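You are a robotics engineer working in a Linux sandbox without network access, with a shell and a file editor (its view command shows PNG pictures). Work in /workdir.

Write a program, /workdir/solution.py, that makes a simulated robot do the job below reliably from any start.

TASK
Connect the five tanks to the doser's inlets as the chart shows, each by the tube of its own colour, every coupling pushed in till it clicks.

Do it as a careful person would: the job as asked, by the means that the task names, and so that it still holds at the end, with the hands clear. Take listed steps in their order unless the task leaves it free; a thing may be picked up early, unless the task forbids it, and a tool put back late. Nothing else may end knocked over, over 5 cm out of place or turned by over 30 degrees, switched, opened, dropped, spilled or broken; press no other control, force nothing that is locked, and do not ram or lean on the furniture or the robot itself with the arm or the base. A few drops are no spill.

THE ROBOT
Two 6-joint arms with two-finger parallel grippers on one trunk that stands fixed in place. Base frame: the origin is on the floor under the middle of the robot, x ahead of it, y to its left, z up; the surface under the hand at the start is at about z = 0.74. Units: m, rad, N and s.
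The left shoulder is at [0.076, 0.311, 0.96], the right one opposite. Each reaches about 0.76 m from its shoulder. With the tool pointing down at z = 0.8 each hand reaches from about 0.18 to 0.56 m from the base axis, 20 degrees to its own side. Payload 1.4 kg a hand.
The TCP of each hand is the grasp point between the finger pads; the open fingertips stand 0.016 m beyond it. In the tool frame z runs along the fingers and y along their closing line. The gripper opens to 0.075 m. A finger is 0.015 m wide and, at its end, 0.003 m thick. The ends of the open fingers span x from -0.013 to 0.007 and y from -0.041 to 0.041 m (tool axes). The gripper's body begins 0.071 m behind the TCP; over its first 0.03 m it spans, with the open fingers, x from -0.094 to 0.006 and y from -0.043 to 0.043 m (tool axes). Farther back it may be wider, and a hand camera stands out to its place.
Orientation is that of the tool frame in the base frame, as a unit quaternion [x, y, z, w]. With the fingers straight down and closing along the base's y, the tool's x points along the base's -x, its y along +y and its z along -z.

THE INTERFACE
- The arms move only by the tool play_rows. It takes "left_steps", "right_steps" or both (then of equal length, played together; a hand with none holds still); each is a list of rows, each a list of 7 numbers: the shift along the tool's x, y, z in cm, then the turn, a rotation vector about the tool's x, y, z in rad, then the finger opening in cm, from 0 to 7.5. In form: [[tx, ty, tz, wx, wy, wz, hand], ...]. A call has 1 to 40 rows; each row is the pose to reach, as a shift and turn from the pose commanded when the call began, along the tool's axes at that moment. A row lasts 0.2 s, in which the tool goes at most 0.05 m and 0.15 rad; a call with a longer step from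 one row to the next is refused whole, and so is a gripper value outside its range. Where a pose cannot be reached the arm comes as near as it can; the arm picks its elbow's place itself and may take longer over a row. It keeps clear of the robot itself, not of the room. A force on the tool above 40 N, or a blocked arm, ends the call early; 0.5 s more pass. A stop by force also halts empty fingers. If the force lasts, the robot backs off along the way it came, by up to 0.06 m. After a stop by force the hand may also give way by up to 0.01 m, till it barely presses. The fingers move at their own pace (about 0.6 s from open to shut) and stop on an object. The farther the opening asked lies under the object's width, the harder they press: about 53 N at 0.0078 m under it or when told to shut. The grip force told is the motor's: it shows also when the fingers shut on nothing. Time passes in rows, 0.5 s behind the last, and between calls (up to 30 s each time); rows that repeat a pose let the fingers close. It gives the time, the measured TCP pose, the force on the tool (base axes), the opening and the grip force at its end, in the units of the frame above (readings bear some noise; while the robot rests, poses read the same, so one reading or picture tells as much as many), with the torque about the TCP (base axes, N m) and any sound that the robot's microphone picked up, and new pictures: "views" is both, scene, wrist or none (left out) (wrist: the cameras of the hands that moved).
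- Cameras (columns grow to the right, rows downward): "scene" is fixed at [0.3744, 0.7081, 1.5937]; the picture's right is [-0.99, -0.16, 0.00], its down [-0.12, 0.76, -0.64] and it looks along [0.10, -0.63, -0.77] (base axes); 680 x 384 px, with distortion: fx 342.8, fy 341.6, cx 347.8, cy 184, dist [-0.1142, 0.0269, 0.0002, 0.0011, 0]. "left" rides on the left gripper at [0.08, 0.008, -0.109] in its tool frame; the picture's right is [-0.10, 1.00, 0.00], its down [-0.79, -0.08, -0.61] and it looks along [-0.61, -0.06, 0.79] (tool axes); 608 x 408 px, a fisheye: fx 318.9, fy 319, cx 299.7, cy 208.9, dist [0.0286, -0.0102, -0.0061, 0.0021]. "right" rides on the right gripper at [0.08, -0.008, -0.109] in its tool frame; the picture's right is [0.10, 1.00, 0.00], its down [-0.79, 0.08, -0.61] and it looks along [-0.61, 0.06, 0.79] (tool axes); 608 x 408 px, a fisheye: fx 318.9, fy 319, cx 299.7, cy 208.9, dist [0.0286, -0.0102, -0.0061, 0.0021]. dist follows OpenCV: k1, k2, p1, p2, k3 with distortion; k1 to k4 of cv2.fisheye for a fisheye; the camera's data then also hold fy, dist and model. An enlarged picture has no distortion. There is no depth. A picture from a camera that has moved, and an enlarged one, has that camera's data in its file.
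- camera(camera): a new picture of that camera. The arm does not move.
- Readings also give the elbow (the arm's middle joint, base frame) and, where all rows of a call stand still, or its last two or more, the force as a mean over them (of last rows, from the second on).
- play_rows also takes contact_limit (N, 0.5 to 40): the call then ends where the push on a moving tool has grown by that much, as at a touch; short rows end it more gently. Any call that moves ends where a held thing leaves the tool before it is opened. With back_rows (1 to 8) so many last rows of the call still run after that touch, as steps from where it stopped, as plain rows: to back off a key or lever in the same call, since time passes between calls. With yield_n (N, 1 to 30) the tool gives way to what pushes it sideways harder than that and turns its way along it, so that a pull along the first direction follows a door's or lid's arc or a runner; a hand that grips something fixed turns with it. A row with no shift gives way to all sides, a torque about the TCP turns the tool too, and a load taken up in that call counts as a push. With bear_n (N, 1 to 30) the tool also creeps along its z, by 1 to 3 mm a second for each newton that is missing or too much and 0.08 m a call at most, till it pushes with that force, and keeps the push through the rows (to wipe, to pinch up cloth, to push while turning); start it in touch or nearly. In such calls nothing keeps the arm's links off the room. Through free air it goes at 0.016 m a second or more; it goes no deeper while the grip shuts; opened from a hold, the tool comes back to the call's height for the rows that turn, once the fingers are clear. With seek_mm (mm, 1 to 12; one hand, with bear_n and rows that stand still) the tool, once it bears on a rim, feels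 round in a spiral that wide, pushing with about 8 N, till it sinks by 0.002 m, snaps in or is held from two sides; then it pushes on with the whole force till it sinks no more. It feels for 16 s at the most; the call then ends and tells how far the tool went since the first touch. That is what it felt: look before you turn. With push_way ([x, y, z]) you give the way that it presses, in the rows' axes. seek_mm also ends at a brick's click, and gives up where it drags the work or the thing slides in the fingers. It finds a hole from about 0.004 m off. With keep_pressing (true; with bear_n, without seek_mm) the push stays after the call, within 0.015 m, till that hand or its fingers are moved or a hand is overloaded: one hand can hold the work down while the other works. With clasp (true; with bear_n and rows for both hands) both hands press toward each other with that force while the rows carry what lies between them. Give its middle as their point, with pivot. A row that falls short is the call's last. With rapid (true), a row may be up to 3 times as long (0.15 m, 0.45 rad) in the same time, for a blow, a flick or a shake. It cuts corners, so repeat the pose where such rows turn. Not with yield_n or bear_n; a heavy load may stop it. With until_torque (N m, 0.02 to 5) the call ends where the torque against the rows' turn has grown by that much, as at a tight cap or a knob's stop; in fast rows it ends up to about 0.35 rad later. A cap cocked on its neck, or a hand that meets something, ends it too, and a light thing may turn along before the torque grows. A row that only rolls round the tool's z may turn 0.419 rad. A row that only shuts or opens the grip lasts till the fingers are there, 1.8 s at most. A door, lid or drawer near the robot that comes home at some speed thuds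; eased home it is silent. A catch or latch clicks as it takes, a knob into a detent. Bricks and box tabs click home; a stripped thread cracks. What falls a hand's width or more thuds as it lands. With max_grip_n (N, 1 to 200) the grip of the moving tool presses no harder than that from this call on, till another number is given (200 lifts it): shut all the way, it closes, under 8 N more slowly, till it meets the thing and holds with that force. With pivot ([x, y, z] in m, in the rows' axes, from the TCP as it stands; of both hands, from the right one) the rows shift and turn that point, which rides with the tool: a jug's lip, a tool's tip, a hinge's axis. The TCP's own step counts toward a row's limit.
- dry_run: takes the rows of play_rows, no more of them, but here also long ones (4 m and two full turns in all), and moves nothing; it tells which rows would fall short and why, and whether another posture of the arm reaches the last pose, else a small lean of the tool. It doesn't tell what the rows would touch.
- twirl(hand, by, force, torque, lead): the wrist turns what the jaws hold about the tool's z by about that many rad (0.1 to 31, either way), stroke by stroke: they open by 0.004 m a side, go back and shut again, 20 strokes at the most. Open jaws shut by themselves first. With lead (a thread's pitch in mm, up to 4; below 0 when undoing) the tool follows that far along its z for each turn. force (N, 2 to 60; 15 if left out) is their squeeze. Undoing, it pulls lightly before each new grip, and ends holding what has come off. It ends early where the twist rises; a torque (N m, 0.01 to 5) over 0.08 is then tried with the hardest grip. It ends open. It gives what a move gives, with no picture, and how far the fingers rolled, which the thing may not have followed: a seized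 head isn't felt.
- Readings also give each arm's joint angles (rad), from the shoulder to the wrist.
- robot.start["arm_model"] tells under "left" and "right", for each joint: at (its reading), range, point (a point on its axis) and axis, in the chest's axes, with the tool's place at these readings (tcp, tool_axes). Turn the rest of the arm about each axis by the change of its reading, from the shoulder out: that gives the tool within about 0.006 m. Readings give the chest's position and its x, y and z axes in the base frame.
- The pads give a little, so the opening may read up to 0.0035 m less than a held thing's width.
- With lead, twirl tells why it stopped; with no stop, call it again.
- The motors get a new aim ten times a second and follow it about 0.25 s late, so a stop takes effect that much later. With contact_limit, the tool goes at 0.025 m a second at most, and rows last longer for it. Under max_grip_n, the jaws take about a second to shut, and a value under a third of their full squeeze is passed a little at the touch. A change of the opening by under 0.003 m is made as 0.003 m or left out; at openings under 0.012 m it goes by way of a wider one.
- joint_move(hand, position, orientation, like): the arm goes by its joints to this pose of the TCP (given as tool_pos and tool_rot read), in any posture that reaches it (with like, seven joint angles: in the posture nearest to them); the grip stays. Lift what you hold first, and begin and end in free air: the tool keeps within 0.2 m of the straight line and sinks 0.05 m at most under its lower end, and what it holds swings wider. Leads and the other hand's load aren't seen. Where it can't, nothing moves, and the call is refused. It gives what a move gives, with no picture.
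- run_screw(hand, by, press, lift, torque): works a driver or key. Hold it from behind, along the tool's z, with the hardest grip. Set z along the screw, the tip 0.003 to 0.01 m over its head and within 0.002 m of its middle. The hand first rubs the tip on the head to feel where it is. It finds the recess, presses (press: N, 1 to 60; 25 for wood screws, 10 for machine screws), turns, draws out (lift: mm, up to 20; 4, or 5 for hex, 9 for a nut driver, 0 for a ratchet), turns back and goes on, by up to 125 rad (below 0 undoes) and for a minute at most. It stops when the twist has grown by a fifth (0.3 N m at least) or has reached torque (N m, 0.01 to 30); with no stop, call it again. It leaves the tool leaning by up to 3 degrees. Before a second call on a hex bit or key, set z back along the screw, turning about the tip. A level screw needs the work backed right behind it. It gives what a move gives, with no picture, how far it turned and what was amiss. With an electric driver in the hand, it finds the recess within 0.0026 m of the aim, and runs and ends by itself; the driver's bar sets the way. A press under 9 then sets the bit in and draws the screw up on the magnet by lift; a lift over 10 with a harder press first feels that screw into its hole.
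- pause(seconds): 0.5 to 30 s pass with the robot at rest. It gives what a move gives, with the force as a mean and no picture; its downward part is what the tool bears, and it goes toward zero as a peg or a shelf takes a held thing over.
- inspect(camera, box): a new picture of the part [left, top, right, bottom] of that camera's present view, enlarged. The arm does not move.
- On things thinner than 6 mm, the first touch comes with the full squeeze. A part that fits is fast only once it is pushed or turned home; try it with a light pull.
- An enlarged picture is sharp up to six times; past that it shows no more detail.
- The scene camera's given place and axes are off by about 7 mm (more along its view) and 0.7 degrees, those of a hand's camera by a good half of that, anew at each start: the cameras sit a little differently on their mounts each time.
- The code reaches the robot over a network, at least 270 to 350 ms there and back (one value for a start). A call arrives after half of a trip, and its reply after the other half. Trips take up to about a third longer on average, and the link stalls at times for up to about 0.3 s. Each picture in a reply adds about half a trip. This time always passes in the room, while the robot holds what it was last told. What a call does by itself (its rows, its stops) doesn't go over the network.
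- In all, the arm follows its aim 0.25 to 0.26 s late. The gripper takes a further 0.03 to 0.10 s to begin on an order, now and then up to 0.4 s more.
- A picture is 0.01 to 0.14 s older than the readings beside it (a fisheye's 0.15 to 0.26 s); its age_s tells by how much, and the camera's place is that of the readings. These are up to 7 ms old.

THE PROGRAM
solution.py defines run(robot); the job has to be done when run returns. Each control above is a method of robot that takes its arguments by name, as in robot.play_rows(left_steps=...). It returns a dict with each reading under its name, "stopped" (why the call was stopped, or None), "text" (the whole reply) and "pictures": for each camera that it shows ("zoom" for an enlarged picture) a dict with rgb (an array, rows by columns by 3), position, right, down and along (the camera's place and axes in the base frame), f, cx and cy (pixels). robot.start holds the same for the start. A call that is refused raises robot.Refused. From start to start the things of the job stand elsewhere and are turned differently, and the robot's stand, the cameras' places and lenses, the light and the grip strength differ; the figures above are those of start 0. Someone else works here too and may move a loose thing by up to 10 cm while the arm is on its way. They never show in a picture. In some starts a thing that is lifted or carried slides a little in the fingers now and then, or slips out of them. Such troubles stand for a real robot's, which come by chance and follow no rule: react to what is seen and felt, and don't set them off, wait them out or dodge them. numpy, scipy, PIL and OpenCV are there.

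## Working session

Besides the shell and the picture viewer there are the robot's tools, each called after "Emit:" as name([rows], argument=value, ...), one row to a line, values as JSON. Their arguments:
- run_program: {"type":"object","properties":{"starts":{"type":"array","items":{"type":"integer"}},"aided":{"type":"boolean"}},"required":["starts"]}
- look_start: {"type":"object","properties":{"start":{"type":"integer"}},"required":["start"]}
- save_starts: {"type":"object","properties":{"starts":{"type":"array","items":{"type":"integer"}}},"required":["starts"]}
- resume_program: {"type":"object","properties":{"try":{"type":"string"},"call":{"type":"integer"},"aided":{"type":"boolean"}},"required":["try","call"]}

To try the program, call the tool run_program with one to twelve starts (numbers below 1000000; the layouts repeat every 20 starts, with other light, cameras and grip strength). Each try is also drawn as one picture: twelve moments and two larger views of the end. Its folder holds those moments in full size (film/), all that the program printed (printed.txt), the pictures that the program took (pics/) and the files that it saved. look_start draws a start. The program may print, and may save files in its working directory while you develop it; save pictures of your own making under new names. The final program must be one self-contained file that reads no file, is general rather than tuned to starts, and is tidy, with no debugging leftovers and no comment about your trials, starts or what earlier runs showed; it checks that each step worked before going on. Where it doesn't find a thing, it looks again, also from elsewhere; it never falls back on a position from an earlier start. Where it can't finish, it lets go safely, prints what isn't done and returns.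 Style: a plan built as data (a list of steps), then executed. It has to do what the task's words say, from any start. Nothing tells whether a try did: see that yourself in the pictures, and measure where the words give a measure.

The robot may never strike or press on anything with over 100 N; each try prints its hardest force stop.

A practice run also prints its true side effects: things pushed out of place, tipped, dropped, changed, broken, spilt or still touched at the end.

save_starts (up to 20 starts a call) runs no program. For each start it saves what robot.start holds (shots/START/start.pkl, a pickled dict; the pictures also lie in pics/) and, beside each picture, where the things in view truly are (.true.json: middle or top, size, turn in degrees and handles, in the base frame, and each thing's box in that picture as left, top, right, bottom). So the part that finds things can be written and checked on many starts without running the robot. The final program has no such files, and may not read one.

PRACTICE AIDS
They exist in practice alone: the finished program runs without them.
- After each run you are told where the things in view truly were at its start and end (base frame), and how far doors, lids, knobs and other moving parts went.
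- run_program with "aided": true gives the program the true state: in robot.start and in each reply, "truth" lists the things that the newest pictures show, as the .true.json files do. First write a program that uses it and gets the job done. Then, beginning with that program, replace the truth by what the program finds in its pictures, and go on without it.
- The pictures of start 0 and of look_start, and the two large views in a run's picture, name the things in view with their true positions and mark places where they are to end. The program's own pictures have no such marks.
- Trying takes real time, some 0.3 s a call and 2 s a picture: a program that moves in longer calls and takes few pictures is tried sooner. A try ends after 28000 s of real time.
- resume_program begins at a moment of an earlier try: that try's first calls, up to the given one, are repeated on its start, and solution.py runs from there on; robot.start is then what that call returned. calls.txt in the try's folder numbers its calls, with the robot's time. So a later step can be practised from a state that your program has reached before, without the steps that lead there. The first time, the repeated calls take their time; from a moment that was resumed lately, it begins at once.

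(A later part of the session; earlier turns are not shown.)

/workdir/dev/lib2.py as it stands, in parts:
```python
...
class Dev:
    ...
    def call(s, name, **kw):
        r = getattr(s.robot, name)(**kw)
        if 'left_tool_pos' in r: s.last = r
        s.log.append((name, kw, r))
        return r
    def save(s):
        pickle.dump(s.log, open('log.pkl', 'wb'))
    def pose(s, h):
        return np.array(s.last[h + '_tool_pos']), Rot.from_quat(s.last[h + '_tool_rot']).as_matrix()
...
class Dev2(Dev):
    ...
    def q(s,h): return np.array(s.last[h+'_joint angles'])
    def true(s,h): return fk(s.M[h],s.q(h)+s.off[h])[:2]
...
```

View /workdir/tmp/a.jpg

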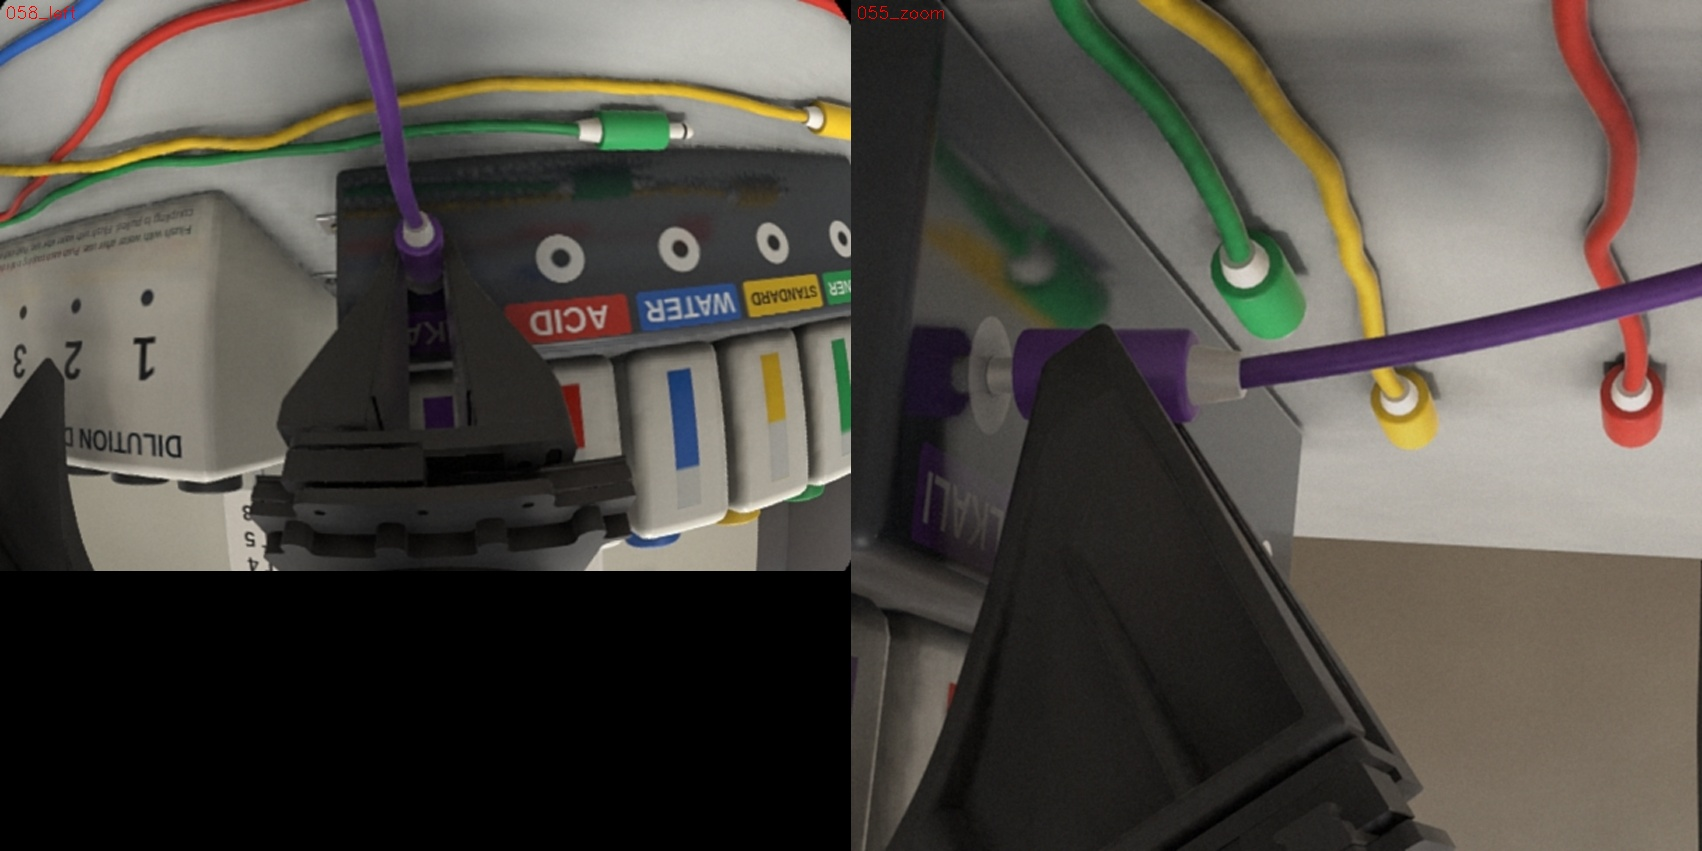

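```bash
cd /workdir; ls; ls dev runs; cat dev/geo.py; cat dev/lib.py
```

```text
dev
pics
runs
shots
solution.py
start0
tmp
dev:
e1.py
e2.py
e3.py
e4.py
e5.py
geo.py
lib.py
lib2.py
mont.py
off.py
sil.py

runs:
002_start1
003_start0
004_start0
004_start13
004_start5
005_start0
006_start0
007_start0
import numpy as np, cv2, pickle
from scipy.spatial.transform import Rotation as Rot
from scipy.optimize import least_squares
def rot(v): return Rot.from_rotvec(v).as_matrix()
def rotvec(R): return Rot.from_matrix(R).as_rotvec()
class Cam:
    def __init__(s,p):
        s.p=np.array(p['position'],float); R=np.array([p['right'],p['down'],p['along']],float).T
        u,_,vt=np.linalg.svd(R); s.R=u@vt
        s.f=np.array([p['f'],p.get('fy',p['f'])]); s.c=np.array([p['cx'],p['cy']]); s.model=p.get('model'); s.d=np.array(p.get('dist',[])); s.rgb=p.get('rgb')
    def proj_c(s,X):
        if s.model=='fisheye':
            r=np.hypot(X[...,0],X[...,1])+1e-12; t=np.arctan2(r,X[...,2]); t2=t*t; k=s.d
            return X[...,:2]*(t*(1+t2*(k[0]+t2*(k[1]+t2*(k[2]+t2*k[3]))))/r)[...,None]*s.f+s.c
        x=X[...,:2]/X[...,2:]
        if s.model=='radial':
            r2=(x*x).sum(-1,keepdims=True); x=x*(1+s.d[0]*r2+s.d[1]*r2*r2)
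        return x*s.f+s.c
    def proj(s,X): return s.proj_c((np.asarray(X)-s.p)@s.R)
    def ray_c(s,uv):
        x=(np.asarray(uv,float)-s.c)/s.f
        if s.model=='fisheye':
            r=np.linalg.norm(x,axis=-1)+1e-12; t=r.copy(); k=s.d
            for _ in range(8):
                t2=t*t; t=r/(1+t2*(k[0]+t2*(k[1]+t2*(k[2]+t2*k[3]))))
            return np.concatenate([x*(np.sin(t)/r)[...,None],np.cos(t)[...,None]],-1)
        if s.model=='radial':
            x0=x
            for _ in range(10):
                r2=(x*x).sum(-1,keepdims=True); x=x0/(1+s.d[0]*r2+s.d[1]*r2*r2)
        v=np.concatenate([x,np.ones_like(x[...,:1])],-1); return v/np.linalg.norm(v,axis=-1,keepdims=True)
    def ray(s,uv): return s.ray_c(uv)@s.R.T
def fk(m,q,chest=(0,0,0.96)):
    R=np.eye(3);t=np.zeros(3);ax=[];pt=[]
    for i in range(7):
        a=np.array(m['axis'][i]);p=np.array(m['point'][i])
        if not a.any(): ax.append(a);pt.append(R@p+t+chest);continue
        a=a/np.linalg.norm(a); ax.append(R@a);pt.append(R@p+t+chest)
        Q=rot(a*(q[i]-m['at'][i])); t=t+R@(p-Q@p); R=R@Q
    return R@m['tcp']+t+chest,R@np.array(m['tool_axes']).T,np.array(ax),np.array(pt)
def ik(m,p,R,q):
    q=np.array(q,float)
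    for _ in range(30):
        p1,R1,ax,pt=fk(m,q); e=np.r_[p-p1,rotvec(R@R1.T)]
        if np.abs(e).max()<1e-6: break
        J=np.c_[np.cross(ax,p1-pt),ax].T
        q+=np.clip(np.linalg.lstsq(J,e,rcond=None)[0],-.3,.3)
    return q
import numpy as np, cv2, pickle, json
from scipy.spatial.transform import Rotation as Rot

def rot(v): return Rot.from_rotvec(v).as_matrix()
def rotvec(R): return Rot.from_matrix(R).as_rotvec()
DOWN = np.diag([-1., 1., -1.])
def tool_rot(yaw, tilt):
    return rot([0, 0, np.radians(yaw)]) @ rot([0, -np.radians(tilt), 0]) @ DOWN

class Dev:
    def __init__(s, robot):
        s.robot = robot; s.last = robot.start; s.log = [('start', {}, robot.start)]
        s.cmd = {h: s.pose(h) for h in ('left', 'right')}
        s.grip = {h: robot.start[h + '_width'] * 100 for h in ('left', 'right')}
    def call(s, name, **kw):
        r = getattr(s.robot, name)(**kw)
        if 'left_tool_pos' in r: s.last = r
        s.log.append((name, kw, r))
        return r
    def save(s):
        pickle.dump(s.log, open('log.pkl', 'wb'))
    def pose(s, h):
        return np.array(s.last[h + '_tool_pos']), Rot.from_quat(s.last[h + '_tool_rot']).as_matrix()
    def move(s, goals, step=0.04, turn=0.13, hold=0, grip=None, **kw):
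        n = 1
        for h, (p, R) in goals.items():
            p0, R0 = s.cmd[h]
            n = max(n, int(np.ceil(max(np.linalg.norm(p - p0) / step, np.linalg.norm(rotvec(R0.T @ R)) / turn))))
        for h, (p, R) in goals.items():
            p0, R0 = s.cmd[h]
            if grip is not None: s.grip[h] = grip
            d = R0.T @ (np.array(p) - p0) * 100; w = rotvec(R0.T @ R)
            kw[h + '_steps'] = [[*map(float, d * min(1, k / n)), *map(float, w * min(1, k / n)), float(min(7.5, s.grip[h]))] for k in range(1, n + 1 + hold)]
            s.cmd[h] = (np.array(p, float), R)
        return s.call('play_rows', **kw)
```

```bash
cd /workdir; tail -n +150 dev/lib2.py | tail -n 90; echo ------; cat dev/e5.py; echo -----; cat runs/007_start0/printed.txt; cat runs/007_start0/calls.txt | tail -40
```

```text
------
KP=np.array([80,80,1e9,80,10,10,10.])
def run(robot):
    d = Dev2(robot); h='left'; R=tool_rot(0,37)
    d.grip[h]=0; M=d.M[h]
    def cpl():
        t=[t for t in d.last['truth'] if t['name']=='purple coupling' and t['centre'][1]>0][0]; return np.array(t['centre'])
    d.move({h:d.cmd[h]},hold=1,views='wrist'); d.rep('begin',h,'purple')
    d.go('right',[0.43,-0.02,0.83],tool_rot(75,45),hold=2,views='wrist')
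    for goal in ([0.470,0.111,0.790],[0.475,0.111,0.790],[0.477,0.111,0.790],[0.478,0.111,0.790],[0.478,0.111,0.790],[0.478,0.111,0.790]):
        d.go(h,fk(M,ik(M,*d.cmd[h],d.q(h))+d.off[h])[0]+(goal-cpl()),R,hold=2,views='wrist'); d.rep('aim',h,'purple')
    d.call('inspect', camera='right', box=[230, 110, 370, 250])
    q0=d.q(h); qc=ik(M,*d.cmd[h],q0); p,Rt,ax,pt=fk(M,q0+d.off[h]); tip=cpl()+[0.025,0,0]
    Jv=np.cross(ax,tip-pt).T; Jw=ax.T; J=np.r_[Jv,Jw]
    adv=np.linalg.lstsq(J,[1,0,0,0,0,0],rcond=None)[0]
    for F,s in ((0.7,0.002),(1.5,0.005),(2.5,0.008),(3.5,0.012),(5,0.014),(7,0.016),(9,0.016),(11,0.016),(13,0.016),(16,0.016),(19,0.016),(22,0.016)):
        d.move({h:fk(M,qc+adv*s+Jv.T@[F,0,0]/KP)[:2]},hold=1,views='wrist',turn=0.03); d.rep(f'push {F}',h,'purple')
        if F in (3.5,9): d.call('inspect', camera='right', box=[230, 110, 370, 250])
        if d.last['stopped'] or 'click' in d.last['text']: break
    print(d.last['text'],[k for k in d.last])
    d.call('inspect', camera='right', box=[230, 110, 370, 250])
    d.save()
-----
begin 44.8 p [443.7 116.3 791.6] F [0.0, -0.4, 0.0] w 0.0133 53.0 stop None []
     [([0.445, 0.114, 0.78], -90.0, 88, [0.77, 0.789]), ([0.349, -0.273, 0.748], 37.0, 89, [0.737, 0.758])]
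aim 49.9 p [464.6 116.7 804.2] F [-0.7, 0.5, -0.2] w 0.0133 52.8 stop None []
     [([0.465, 0.114, 0.792], -90.0, 91, [0.783, 0.802]), ([0.349, -0.274, 0.748], 38.0, 89, [0.737, 0.758])]
aim 51.5 p [477.1 111.5 805.5] F [-0.8, 0.7, -0.1] w 0.0133 53.3 stop None []
     [([0.479, 0.109, 0.795], -90.0, 92, [0.785, 0.804]), ([0.349, -0.274, 0.748], 38.0, 90, [0.737, 0.758])]
aim 53.2 p [478.1 112.4 803.9] F [-1.0, 0.0, -0.4] w 0.0133 53.1 stop None []
     [([0.479, 0.11, 0.792], -90.0, 92, [0.782, 0.802]), ([0.349, -0.274, 0.748], 38.0, 90, [0.737, 0.758])]
aim 54.8 p [478.3 113.  803. ] F [0.7, -0.3, 0.5] w 0.0133 53.0 stop None []
     [([0.479, 0.111, 0.791], -90.0, 92, [0.781, 0.801]), ([0.349, -0.274, 0.748], 38.0, 90, [0.737, 0.758])]
aim 56.4 p [476.7 113.9 801.4] F [0.3, 0.0, 0.4] w 0.0133 52.3 stop None []
     [([0.478, 0.111, 0.79], -90.0, 92, [0.78, 0.8]), ([0.349, -0.273, 0.748], 38.0, 90, [0.737, 0.758])]
aim 58.0 p [477.  114.1 801.6] F [-0.5, -1.0, 1.1] w 0.0133 52.9 stop None []
     [([0.478, 0.111, 0.79], -90.0, 92, [0.78, 0.8]), ([0.349, -0.273, 0.748], 38.0, 90, [0.737, 0.758])]
push 0.7 59.9 p [479.2 113.3 802.7] F [-0.7, -1.2, -0.3] w 0.0133 53.7 stop None []
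     [([0.481, 0.111, 0.791], -91.0, 93, [0.781, 0.801]), ([0.349, -0.273, 0.748], 38.0, 90, [0.737, 0.758])]
push 1.5 61.4 p [481.  113.5 800.2] F [-0.9, 0.7, 0.3] w 0.0133 53.1 stop None []
     [([0.482, 0.111, 0.789], -91.0, 93, [0.779, 0.799]), ([0.349, -0.273, 0.748], 38.0, 90, [0.737, 0.758])]
push 2.5 62.8 p [482.6 113.6 800.8] F [-3.8, 0.1, 0.2] w 0.0133 53.1 stop None []
     [([0.483, 0.111, 0.789], -91.0, 92, [0.779, 0.799]), ([0.349, -0.273, 0.748], 38.0, 90, [0.737, 0.758])]
push 3.5 64.2 p [484.2 113.7 800.7] F [-5.6, 0.8, 1.4] w 0.0133 53.7 stop None []
     [([0.484, 0.111, 0.789], -91.0, 92, [0.779, 0.799]), ([0.349, -0.274, 0.748], 38.0, 90, [0.737, 0.758])]
push 5 66.2 p [485.5 113.6 800.8] F [-10.3, 0.0, 1.6] w 0.0133 52.4 stop None []
     [([0.485, 0.111, 0.789], -91.0, 92, [0.779, 0.799]), ([0.349, -0.274, 0.748], 38.0, 90, [0.737, 0.758])]
push 7 67.8 p [489.1 113.5 801.7] F [-11.1, 0.7, 3.0] w 0.0133 53.3 stop None []
     [([0.488, 0.111, 0.789], -91.0, 92, [0.779, 0.799]), ([0.349, -0.274, 0.748], 38.0, 90, [0.737, 0.758])]
push 9 69.4 p [488.8 113.7 800.8] F [-11.4, 0.4, 1.1] w 0.0133 53.3 stop None []
     [([0.488, 0.111, 0.789], -91.0, 92, [0.779, 0.799]), ([0.348, -0.274, 0.748], 38.0, 90, [0.737, 0.758])]
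push 11 71.5 p [490.3 113.9 801.6] F [-13.3, 0.9, 1.1] w 0.0133 53.6 stop None []
     [([0.488, 0.111, 0.789], -91.0, 92, [0.779, 0.799]), ([0.348, -0.274, 0.748], 38.0, 90, [0.737, 0.758])]
push 13 73.1 p [491.3 113.9 802.3] F [-14.7, 0.3, 0.5] w 0.0133 52.8 stop None []
     [([0.488, 0.111, 0.789], -91.0, 92, [0.779, 0.799]), ([0.348, -0.274, 0.748], 38.0, 90, [0.737, 0.758])]
push 16 75.4 p [487.2 114.1 800.5] F [0.3, 0.6, -1.3] w 0.0133 52.9 stop stopped in row 4 (left hand): the arm was blocked; the commanded pose is now the measured one ['stops so far: 1', 'stopped in row 4 (left hand): the arm was blocked; the commanded pose is now the measured one']
     [([0.488, 0.111, 0.789], -91.0, 92, [0.78, 0.799]), ([0.348, -0.274, 0.748], 38.0, 90, [0.737, 0.758])]
clock: 75.4
left_tool_pos: [0.4837, 0.1155, 0.7938]
left_tool_rot: [0.001, 0.955, 0.013, 0.297]
left_contact_force: [0.3, 0.6, -1.3]
left_torque: [0.06, 0.11, -0.01]
left_width: 0.0133
left_finger_force: 52.9
left_joint angles: [0.476, 0.627, 0.0, 1.847, 0.131, 1.857, 0.396]
left_elbow: [0.2151, 0.2199, 1.174]
right_tool_pos: [0.4289, -0.0262, 0.8316]
right_tool_rot: [-0.574, 0.732, 0.219, 0.296]
right_contact_force: [-0.9, 0.4, -0.3]
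right_torque: [-0.01, -0.01, -0.02]
right_width: 0.075
right_finger_force: 0.2
right_joint angles: [0.513, 0.517, 0.0, 1.908, 0.136, 1.063, -0.661]
right_elbow: [0.191, -0.226, 1.1901]
left joints allow a turn about the tool's z of: [2.443, -1.571]
chest position: [0.0, 0.0001, 0.96]
chest axes: [[1.0, 0.0, 0.0], [0.0, 1.0, 0.0], [0.0, 0.0, 1.0]]
stops so far: 1
stopped in row 4 (left hand): the arm was blocked; the commanded pose is now the measured one ['stopped', 'text', 'clock', 'left_tool_pos', 'left_tool_rot', 'left_contact_force', 'left_torque', 'left_width', 'left_finger_force', 'left_joint angles', 'left_elbow', 'right_tool_pos', 'right_tool_rot', 'right_contact_force', 'right_torque', 'right_width', 'right_finger_force', 'right_joint angles', 'right_elbow', "left joints allow a turn about the tool's z of", 'chest position', 'chest axes', 'stops so far', 'stopped in row 4 (left hand)', 'truth', 'pictures']
8 14.2 s play_rows
9 14.6 s inspect
10 18.2 s play_rows
11 21.3 s play_rows
12 22.9 s play_rows
13 24.1 s play_rows
14 25.4 s play_rows
15 25.9 s inspect
16 29.2 s play_rows
17 29.6 s inspect
18 32.0 s play_rows
19 32.5 s inspect
20 34.3 s play_rows
21 35.0 s inspect
22 39.2 s play_rows
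23 40.7 s play_rows
24 41.9 s play_rows
25 43.2 s play_rows
26 44.8 s play_rows
27 48.3 s play_rows
28 49.9 s play_rows
29 51.5 s play_rows
30 53.2 s play_rows
31 54.8 s play_rows
32 56.4 s play_rows
33 58.0 s play_rows
34 58.5 s inspect
35 59.9 s play_rows
36 61.4 s play_rows
37 62.8 s play_rows
38 64.2 s play_rows
39 64.6 s inspect
40 66.2 s play_rows
41 67.8 s play_rows
42 69.4 s play_rows
43 69.9 s inspect
44 71.5 s play_rows
45 73.1 s play_rows
46 75.4 s play_rows
47 76.0 s inspect
```

```bash
cd /workdir; tail -n 45 dev/lib2.py; cat dev/sil.py; cat dev/off.py; cat dev/mont.py; ls runs/007_start0/pics | tail -20
```

```text
        s.robot = robot; s.last = robot.start; s.log = [('start', {}, robot.start)]
        s.cmd = {h: s.pose(h) for h in ('left', 'right')}
        s.grip = {h: robot.start[h + '_width'] * 100 for h in ('left', 'right')}
    def call(s, name, **kw):
        r = getattr(s.robot, name)(**kw)
        if 'left_tool_pos' in r: s.last = r
        s.log.append((name, kw, r))
        return r
    def save(s):
        pickle.dump(s.log, open('log.pkl', 'wb'))
    def pose(s, h):
        return np.array(s.last[h + '_tool_pos']), Rot.from_quat(s.last[h + '_tool_rot']).as_matrix()
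    def move(s, goals, step=0.04, turn=0.13, hold=0, grip=None, **kw):
        n = 1
        for h, (p, R) in goals.items():
            p0, R0 = s.cmd[h]
            n = max(n, int(np.ceil(max(np.linalg.norm(p - p0) / step, np.linalg.norm(rotvec(R0.T @ R)) / turn))))
        for h, (p, R) in goals.items():
            p0, R0 = s.cmd[h]
            if grip is not None: s.grip[h] = grip
            d = R0.T @ (np.array(p) - p0) * 100; w = rotvec(R0.T @ R)
            kw[h + '_steps'] = [[*map(float, d * min(1, k / n)), *map(float, w * min(1, k / n)), float(min(7.5, s.grip[h]))] for k in range(1, n + 1 + hold)]
            s.cmd[h] = (np.array(p, float), R)
        return s.call('play_rows', **kw)
np.set_printoptions(precision=1,suppress=True,linewidth=200)
class Dev2(Dev):
    off={'left':np.radians([-0.2,-1.6,0,1.9,-3.2,-0.8,-0.8]),'right':np.radians([0,-0.1,0,0.8,-2.3,-0.4,2.7])}
    def __init__(s,robot):
        super().__init__(robot); s.M=robot.start.get('arm_model') or pickle.load(open('/workdir/shots/0/start.pkl','rb'))['arm_model']
    def q(s,h): return np.array(s.last[h+'_joint angles'])
    def true(s,h): return fk(s.M[h],s.q(h)+s.off[h])[:2]
    def toread(s,h,p,R):
        q=ik(s.M[h],np.array(p),R,s.q(h)); return fk(s.M[h],q-s.off[h])[:2]
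    def go(s,h,p,R,**kw): return s.move({h:s.toread(h,p,R)},**kw)
    def fine(s,h,p,R,n=3,**kw):
        qt=ik(s.M[h],np.array(p),R,s.q(h))-s.off[h]; band=np.array([5,13,0,12,12,9,5])/1000
        for k in range(n):
            q=s.q(h); qc=ik(s.M[h],*s.cmd[h],q); e=qt-q; lag=qc-q
            new=np.where(np.abs(e)<0.0015,qc,qt+np.sign(e)*np.maximum(lag*np.sign(e),band*0.8))
            s.move({h:fk(s.M[h],new)[:2]},hold=1,**(kw if k==n-1 else {}))
            print('  fine',(s.true(h)[0]-p)*1000,(s.q(h)-qt)*1000)
    def rep(s,tag,h,col=None):
        r=s.last; p,R=s.true(h)
        print(tag,r['clock'],'p',p*1000,'F',r[h+'_contact_force'],'w',r[h+'_width'],r[h+'_finger_force'],'stop',r['stopped'],[l for l in r['text'].split('\n') if not l.startswith(('left','right','chest','clock'))])
        if col: print('    ',[(t['centre'],t['yaw'],t['tilt'],t['foot_top_z']) for t in r.get('truth',[]) if t['name']==col+' coupling'])
from geo import *
from scipy.ndimage import map_coordinates
HUE={'red':5,'yellow':46,'green':132,'blue':218,'purple':285}
def unit(v): return v/np.linalg.norm(v,axis=-1,keepdims=True)
def chroma(rgb,colour):
    f=rgb.astype(np.float32); r,g,b=f[...,0],f[...,1],f[...,2]
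    return {'red':r-1.0*np.maximum(g,b)-np.abs(g-b),'yellow':np.minimum(r,1.3*g)-b,'green':g-np.maximum(r,b),'blue':np.minimum(b-r,2.5*(g-r)+8),'purple':np.minimum(1.5*(r-g),b-g)}[colour]
RAD,HALF,FIL=0.0075,0.014,0.0008
def outline(eye,c,u,n=48):
    e1=unit(np.cross(u,[0.01,0.02,1]));e2=np.cross(u,e1); a=np.arange(n)*2*np.pi/n
    N=np.outer(np.cos(a),e1)+np.outer(np.sin(a),e2); X=[];M=[];S=[]
    for sg in (-1,1):
        P=c+sg*(HALF-FIL)*u+(RAD-FIL)*N; v=P-eye
        keep=((N*v).sum(1)<0)!=(sg*(v@u)<0)
        m=unit(np.cross(np.cross(u,N),v)); m*=np.sign((m*(N+sg*u)).sum(1))[:,None]
        X.append((P+FIL*m)[keep]);M.append(m[keep]);S.append(np.full(keep.sum(),sg*(HALF-FIL)))
    w=eye-c; w=w-u*(w@u); D=np.linalg.norm(w); w=w/D
    if D>RAD*1.5:
        s=np.linspace(-HALF+0.002,HALF-0.002,n//4)
        for sg in(-1,1):
            m=w*RAD/D+sg*np.cross(u,w)*np.sqrt(1-(RAD/D)**2)
            X.append(c+np.outer(s,u)+RAD*m);M.append(np.tile(m,(len(s),1)));S.append(s)
    X,M,S=np.vstack(X),np.vstack(M),np.concatenate(S)
    ray=unit(X-eye); far=np.linalg.norm(X-eye,axis=1); keep=np.ones(len(X),bool)
    for s,r in ((.015,.0035),(.018,.0035),(.022,.0035),(.026,.0035),(-.015,.005),(-.018,.0048),(-.022,.0042),(-.026,.004),(-.031,.004)):
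        v=c+s*u-eye; t=ray@v; keep&=~((np.linalg.norm(v-t[:,None]*ray,axis=1)<r)&(t<far+0.001))
    return X[keep],M[keep],S[keep]
def fit_sleeve(cam,colour,c,u,prior,reach=(0.004,0.0025,0.0015,0.001,0.0007),dbg=None):
    K=cv2.GaussianBlur(chroma(cam.rgb,colour),(0,0),0.8)
    for rng in reach:
        X,M,S=outline(cam.p,c,u); px=np.linalg.norm(c-cam.p)/cam.f[0]; rng=max(rng,2.5*px)
        t=np.arange(-rng,rng+1e-9,max(px/2,rng/25)); P=X[:,None]+t[None,:,None]*M[:,None]; uv=cam.proj(P)
        v=map_coordinates(K,[uv[...,1],uv[...,0]],order=1,mode='nearest'); g=v[:,:-2]-v[:,2:]; g=np.maximum(g,0)
        j=(g*np.exp(-0.5*(t[1:-1]/rng)**2)).argmax(1); i=np.arange(len(j)); jj=np.clip(j,1,g.shape[1]-2)
        a,b,d=g[i,jj-1],g[i,jj],g[i,jj+1]; off=np.clip((a-d)/(2*np.minimum(a-2*b+d,-1e-6)),-1,1)
        E=X+(t[jj+1]+off*(t[1]-t[0]))[:,None]*M; ray=unit(E-cam.p); m=unit(M-ray*(M*ray).sum(1)[:,None])
        w=np.clip(b/(np.percentile(b,75)+1e-6),0,1)*(j==jj); sig=max(0.5*px,0.0001,rng/8)
        e1=unit(np.cross(u,[0,0,1]));e2=np.cross(u,e1)
        def res(x):
            c1=c+x[:3]; u1=unit(u+x[3]*e1+x[4]*e2); um=m@u1
            return (m@(c1-cam.p)+S*um+(RAD-FIL)*np.sqrt(1-um**2)+FIL)/sig,prior(c1,u1)
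        x=np.zeros(5)
        for _ in range(6):
            r,pr=res(x); f0=np.r_[r,pr]; J=np.array([(np.concatenate(res(x+1e-6*e))-f0)/1e-6 for e in np.eye(5)]).T
            W=np.r_[w*0.5/np.sqrt(1+(r/1.5)**2),np.ones(len(pr))]
            x-=np.linalg.lstsq(J*W[:,None],f0*W,rcond=None)[0]
        r,_=res(x); c=c+x[:3]; u=unit(u+x[3]*e1+x[4]*e2)
    good=(np.abs(r)<2.5)&(w>0.25)
    if dbg is not None:
        for q,k in zip(cam.proj(E),good): cv2.circle(dbg,tuple((q*16).astype(int)),16,(0,255,0) if k else (255,0,0),-1,cv2.LINE_AA,4)
    return c,u,good.mean(),cam.proj(E),m,S,good
from geo import *
HUE={'red':5,'yellow':46,'green':132,'blue':218,'purple':285}
def colour_masks(rgb):
    hsv=cv2.cvtColor(cv2.GaussianBlur(rgb,(0,0),0.7).astype(np.float32)/255,cv2.COLOR_RGB2HSV)
    H,S,V=hsv[...,0],hsv[...,1],hsv[...,2]
    tol={'red':14,'yellow':10,'green':30,'blue':18,'purple':28}; smin={'red':.5,'yellow':.48,'green':.33,'blue':.33,'purple':.28}
    return {c:(np.abs((H-h+180)%360-180)<tol[c])&(S>smin[c])&(V>0.2) for c,h in HUE.items()}
def sleeves_top(cam,z=0.7475):
    xs=np.arange(0.2,0.56,0.001);ys=np.arange(-0.5,0.7,0.001)
    G=np.stack(np.broadcast_arrays(xs[:,None],ys[None],z),-1); uv=cam.proj(G).astype(np.float32)
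    out=[]
    for c,m in colour_masks(cam.rgb).items():
        t=cv2.remap(m.astype(np.float32),uv[...,0],uv[...,1],cv2.INTER_LINEAR)>0.5
        o=cv2.morphologyEx(t.astype(np.uint8),cv2.MORPH_OPEN,cv2.getStructuringElement(2,(9,9)))
        n,lab,st,ce=cv2.connectedComponentsWithStats(o)
        for k in range(1,n):
            if 330<st[k,4]<900:
                X=np.array([0.2+ce[k,1]/1000,-0.5+ce[k,0]/1000,z]); u=cam.proj(X)
                if 25<u[0]<583 and 15<u[1]<160 or (15<u[1]<250 and (25<u[0]<130 or 470<u[0]<583)): out.append((c,X,u))
    return out
def holes(rgb,k=21):
    g=cv2.GaussianBlur(rgb.astype(np.float32).mean(2),(0,0),0.6); out=[]
    for k in (9,15,23):
      bg=cv2.morphologyEx(g,cv2.MORPH_CLOSE,cv2.getStructuringElement(2,(k,k))); r=1-g/(bg+1)
      n,lab,st,ce=cv2.connectedComponentsWithStats((r>0.28).astype(np.uint8))
      for i in range(1,n):
        if not 8<st[i,4]<300: continue
        y,x=np.nonzero(lab==i); w=r[y,x]-0.2; C=np.cov(np.c_[x,y].T,bias=True)+np.eye(2)/12; e=np.linalg.eigvalsh(C)
        if st[i,4]/(4*np.pi*np.sqrt(e.prod()))>0.95 and e[0]/e[1]>0.25:
            u=np.array([(x*w).sum(),(y*w).sum()])/w.sum()
            if all(np.linalg.norm(u-o)>3 for o in out): out.append(u)
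    return np.array(out).reshape(-1,2)
def true_sleeves(truth):
    out=[]
    T=[t for t in truth if 'coupling' in t['name']]
    for t in T:
        c=t['name'].split()[0]; p=np.array(t['centre']); a=np.radians(t['yaw']); d=np.array([-np.sin(a),np.cos(a),0])
        o=[np.array(u['centre']) for u in truth if u['name']==c+' tube'][0]
        if d@(p-o)<0: d=-d
        p[2]=0.7475
        out.append((c,p,d))
    return out
def pnp(cam,X,U,w=1.0):
    X=np.array(X);U=np.array(U)
    def f(x): return np.r_[((cam.proj_c((X-cam.p-x[:3])@(rot(x[3:])@cam.R))-U)).ravel(),x[:3]/0.03*w,x[3:]/0.1*w]
    s=least_squares(f,np.zeros(6),loss='soft_l1'); return s.x,s.fun[:-6].reshape(-1,2)
import sys,cv2,numpy as np
out,cols,scale=sys.argv[1],int(sys.argv[2]),float(sys.argv[3])
ims=[]
for f in sys.argv[4:]:
    im=cv2.imread(f); im=cv2.resize(im,None,fx=scale,fy=scale,interpolation=cv2.INTER_CUBIC if scale>1 else cv2.INTER_AREA)
    cv2.putText(im,f.split('/')[-1][:-4],(5,18),0,0.55,(0,0,255),1); ims.append(im)
H=max(i.shape[0] for i in ims);W=max(i.shape[1] for i in ims)
ims=[np.pad(i,((0,H-i.shape[0]),(0,W-i.shape[1]),(0,0))) for i in ims]
while len(ims)%cols: ims.append(ims[0]*0)
cv2.imwrite(out,np.vstack([np.hstack(ims[r:r+cols]) for r in range(0,len(ims),cols)]))
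049_left.json
049_left.png
050_zoom.json
050_zoom.png
051_left.json
051_left.png
053_left.json
053_left.png
054_left.json
054_left.png
055_zoom.json
055_zoom.png
056_left.json
056_left.png
058_left.json
058_left.png
059_left.json
059_left.png
060_zoom.json
060_zoom.png
```

View /workdir/start0/pics/000_scene.png

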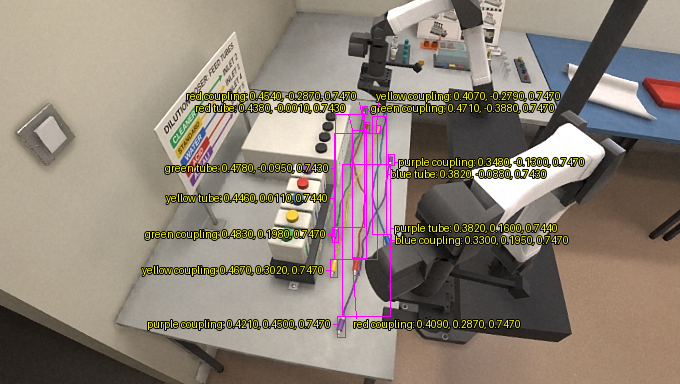

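```bash
cd /workdir; ls runs/007_start0/pics/*zoom.png; python3 dev/mont.py tmp/m.jpg 2 0.9 runs/007_start0/pics/060_zoom.png runs/007_start0/pics/059_left.png; python3 -c "
import json
t=json.load(open('shots/0/pics/000_scene.true.json'))
for x in (t if isinstance(t,list) else t.get('things',t)): print(x)
" | cut -c1-420 | head -30
```

```text
runs/007_start0/pics/044_zoom.png
runs/007_start0/pics/050_zoom.png
runs/007_start0/pics/055_zoom.png
runs/007_start0/pics/060_zoom.png
{'name': 'green tube', 'centre': [0.478, -0.095, 0.743], 'corners': [[0.482, 0.175, 0.747], [0.482, 0.175, 0.747], [0.472, -0.365, 0.747], [0.472, -0.365, 0.747]], 'top_z': 0.747, 'box': [335, 114, 364, 227]}
{'name': 'green coupling', 'centre': [0.483, 0.198, 0.747], 'size': [0.015, 0.015, 0.05], 'yaw': -1.0, 'tilt': 90, 'foot_top_z': [0.74, 0.755], 'box': [332, 227, 338, 242]}
{'name': 'green coupling', 'centre': [0.471, -0.388, 0.747], 'size': [0.015, 0.015, 0.05], 'yaw': -1.0, 'tilt': 90, 'foot_top_z': [0.74, 0.755], 'box': [362, 106, 367, 114]}
{'name': 'yellow tube', 'centre': [0.446, 0.011, 0.744], 'corners': [[0.466, 0.279, 0.747], [0.41, -0.256, 0.747], [0.41, -0.256, 0.747], [0.466, 0.279, 0.747]], 'top_z': 0.748, 'box': [334, 133, 377, 259]}
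{'name': 'yellow coupling', 'centre': [0.467, 0.302, 0.747], 'size': [0.015, 0.015, 0.05], 'yaw': -2.0, 'tilt': 90, 'foot_top_z': [0.738, 0.756], 'box': [330, 259, 337, 277]}
{'name': 'yellow coupling', 'centre': [0.407, -0.279, 0.747], 'size': [0.015, 0.015, 0.05], 'yaw': -6.0, 'tilt': 90, 'foot_top_z': [0.738, 0.756], 'box': [376, 125, 380, 133]}
{'name': 'blue tube', 'centre': [0.382, -0.088, 0.743], 'corners': [[0.339, 0.174, 0.747], [0.339, 0.174, 0.747], [0.387, -0.357, 0.747], [0.387, -0.357, 0.747]], 'top_z': 0.747, 'box': [372, 116, 386, 234]}
{'name': 'blue coupling', 'centre': [0.33, 0.195, 0.747], 'size': [0.015, 0.015, 0.05], 'yaw': 24.0, 'tilt': 90, 'foot_top_z': [0.74, 0.755], 'box': [383, 234, 391, 245]}
{'name': 'blue coupling', 'centre': [0.388, -0.38, 0.747], 'size': [0.015, 0.015, 0.05], 'yaw': 3.0, 'tilt': 90, 'foot_top_z': [0.74, 0.755]}
{'name': 'red tube', 'centre': [0.438, -0.001, 0.743], 'corners': [[0.408, 0.264, 0.747], [0.408, 0.264, 0.747], [0.458, -0.265, 0.747], [0.458, -0.265, 0.747]], 'top_z': 0.747, 'box': [352, 130, 366, 258]}
{'name': 'red coupling', 'centre': [0.409, 0.287, 0.747], 'size': [0.015, 0.015, 0.05], 'yaw': -1.0, 'tilt': 90, 'foot_top_z': [0.74, 0.755], 'box': [353, 257, 359, 275]}
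{'name': 'red coupling', 'centre': [0.454, -0.287, 0.747], 'size': [0.015, 0.015, 0.05], 'yaw': -10.0, 'tilt': 90, 'foot_top_z': [0.74, 0.755], 'box': [363, 122, 369, 132]}
{'name': 'purple tube', 'centre': [0.382, 0.16, 0.744], 'corners': [[0.419, 0.427, 0.747], [0.349, -0.107, 0.747], [0.349, -0.107, 0.747], [0.419, 0.427, 0.747]], 'top_z': 0.748, 'box': [342, 164, 390, 316]}
{'name': 'purple coupling', 'centre': [0.421, 0.45, 0.747], 'size': [0.015, 0.015, 0.05], 'yaw': -7.0, 'tilt': 90, 'foot_top_z': [0.738, 0.756], 'box': [337, 316, 345, 337]}
{'name': 'purple coupling', 'centre': [0.348, -0.13, 0.747], 'size': [0.015, 0.015, 0.05], 'yaw': -4.0, 'tilt': 90, 'foot_top_z': [0.738, 0.756], 'box': [388, 154, 394, 165]}
```

View /workdir/tmp/m.jpg

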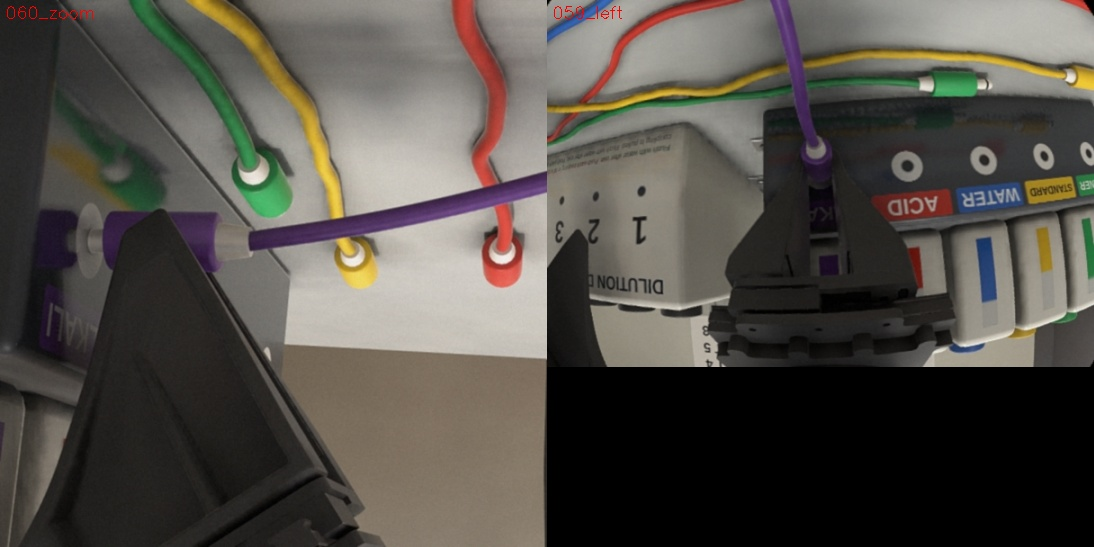

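```bash
cd /workdir; cat > dev/e6.py <<'E'
def run(robot):
    d = Dev2(robot); h='left'; d.grip[h]=0
    def rep(t):
        d.rep(t,h,'purple'); p,R=d.true(h); print('    tilt',np.degrees(np.arctan2(R[0,2],-R[2,2])),'q',np.array(d.q(h))*1000,d.last[h+'_torque'])
    d.call('play_rows',left_steps=[[0]*7],views='wrist'); rep('begin')
    for F in (12,18,25,30):
        R=d.pose(h)[1]
        d.call('play_rows',left_steps=[[0]*7]*15,bear_n=F,push_way=[float(v) for v in R.T@[1,0,0]],keep_pressing=True,views='wrist'); rep(f'bear {F}')
        d.call('inspect', camera='right', box=[230, 110, 370, 250])
        if 'click' in d.last['text']: break
    print(d.last['text'])
    d.save()
E
cat dev/lib2.py dev/e6.py > solution.py
```

```text
(no output)
```

Emit:
resume_program(try="007_start0", call=38, aided=true)

```text
start 0: the program ran to its end; ended at 84 s after 9 calls; force stops 1, the hardest at 40 N; side effects: purple feed a is still touched; picture: runs/008_start0/film.png
truly, at the start (base frame, m): green tube middle [0.478, -0.095, 0.743]; green coupling middle [0.483, 0.198, 0.747], turned -1.0 degrees; green coupling middle [0.471, -0.388, 0.747], turned -1.0 degrees; yellow tube middle [0.446, 0.011, 0.744]; yellow coupling middle [0.467, 0.302, 0.747], turned -2.0 degrees; yellow coupling middle [0.407, -0.279, 0.747], turned -6.0 degrees; blue tube middle [0.382, -0.088, 0.743]; blue coupling middle [0.33, 0.195, 0.747], turned 24.0 degrees; blue coupling middle [0.388, -0.38, 0.747], turned 3.0 degrees; red tube middle [0.438, -0.001, 0.743]; red coupling middle [0.409, 0.287, 0.747], turned -1.0 degrees; red coupling middle [0.454, -0.287, 0.747], turned -10.0 degrees; purple tube middle [0.382, 0.16, 0.744]; purple coupling middle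 [0.421, 0.45, 0.747], turned -7.0 degrees; purple coupling middle [0.348, -0.13, 0.747], turned -4.0 degrees
truly, at the end (base frame, m): green tube middle [0.478, -0.095, 0.743]; green coupling middle [0.483, 0.198, 0.747], turned -1.0 degrees; yellow tube middle [0.446, 0.011, 0.744]; yellow coupling middle [0.467, 0.302, 0.747], turned -2.0 degrees; blue tube middle [0.382, -0.088, 0.743]; blue coupling middle [0.33, 0.195, 0.748], turned 23.0 degrees; red tube middle [0.438, -0.001, 0.743]; red coupling middle [0.409, 0.287, 0.747], turned -1.0 degrees; purple tube middle [0.304, -0.03, 0.748]; purple coupling middle [0.473, 0.118, 0.791], turned -88.0 degrees
p None []
     [([0.488, 0.111, 0.79], -91.0, 90, [0.781, 0.799]), ([0.348, -0.274, 0.748], 39.0, 90, [0.737, 0.758])]
    tilt 35.57109305655546 q [ 475.  641.    0. 1806.  180. 1857.  398.] [-0.02, -1.14, 0.22]
bear 18 73.9 p [489.1 113.6 801.7] F [-21.8, 2.4, 5.5] w 0.0133 52.7 stop None []
     [([0.488, 0.111, 0.79], -90.0, 90, [0.781, 0.799]), ([0.348, -0.274, 0.748], 39.0, 90, [0.737, 0.758])]
    tilt 35.105968744954346 q [ 475.  644.    0. 1796.  197. 1859.  405.] [-0.33, -2.49, 0.28]
bear 25 78.5 p [487.9 113.5 802.6] F [-28.9, 6.5, 7.6] w 0.0131 52.6 stop None []
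     [([0.485, 0.111, 0.791], -90.0, 89, [0.781, 0.8]), ([0.348, -0.274, 0.748], 38.0, 90, [0.737, 0.758])]
    tilt 33.94301625568853 q [ 475.  649.    0. 1773.  237. 1857.  414.] [-1.29, -3.72, -0.09]
bear 30 82.8 p [467.7 122.4 802.8] F [-0.3, 0.2, -0.1] w 0.0133 52.9 stop stopped in row 15 (left hand): the force on the tool passed its limit at 40 N (the readings are from after the stop); the commanded pose is now the measured one ['stops so far: 1, the hardest at 40 N', 'stopped in row 15 (left hand): the force on the tool passed its limit at 40 N (the readings are from after the stop); the commanded pose is now the measured one']
     [([0.467, 0.121, 0.789], -88.0, 81, [0.777, 0.802]), ([0.349, -0.274, 0.748], 38.0, 89, [0.737, 0.758])]
    tilt 26.354212138598943 q [ 475.  665.    0. 1695.  447. 1852.  424.] [-0.02, 0.01, 0.03]
clock: 82.8
left_tool_pos: [0.4635, 0.1248, 0.7975]
left_tool_rot: [0.002, 0.977, 0.053, 0.208]
left_contact_force: [-0.3, 0.2, -0.1]
left_mean force: [-32.6, 4.07, 11.31]
left_torque: [-0.02, 0.01, 0.03]
left_width: 0.0133
left_finger_force: 52.9
left_joint angles: [0.475, 0.665, 0.0, 1.695, 0.447, 1.852, 0.424]
left_elbow: [0.2228, 0.2159, 1.1681]
right_tool_pos: [0.4293, -0.0262, 0.8317]
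right_tool_rot: [-0.574, 0.731, 0.219, 0.296]
right_contact_force: [-0.3, -0.4, -0.3]
right_mean force: [-0.7, -0.3, 0.27]
right_torque: [0.0, 0.0, -0.02]
right_width: 0.075
right_finger_force: 0.1
right_joint angles: [0.513, 0.517, 0.0, 1.906, 0.136, 1.065, -0.661]
right_elbow: [0.1909, -0.226, 1.1899]
left joints allow a turn about the tool's z of: [2.443, -1.571]
chest position: [-0.0, -0.0001, 0.9601]
chest axes: [[1.0, 0.0, 0.0001], [0.0, 1.0, 0.0], [-0.0001, 0.0, 1.0]]
stops so far: 1, the hardest at 40 N
stopped in row 15 (left hand): the force on the tool passed its limit at 40 N (the readings are from after the stop); the commanded pose is now the measured one
```

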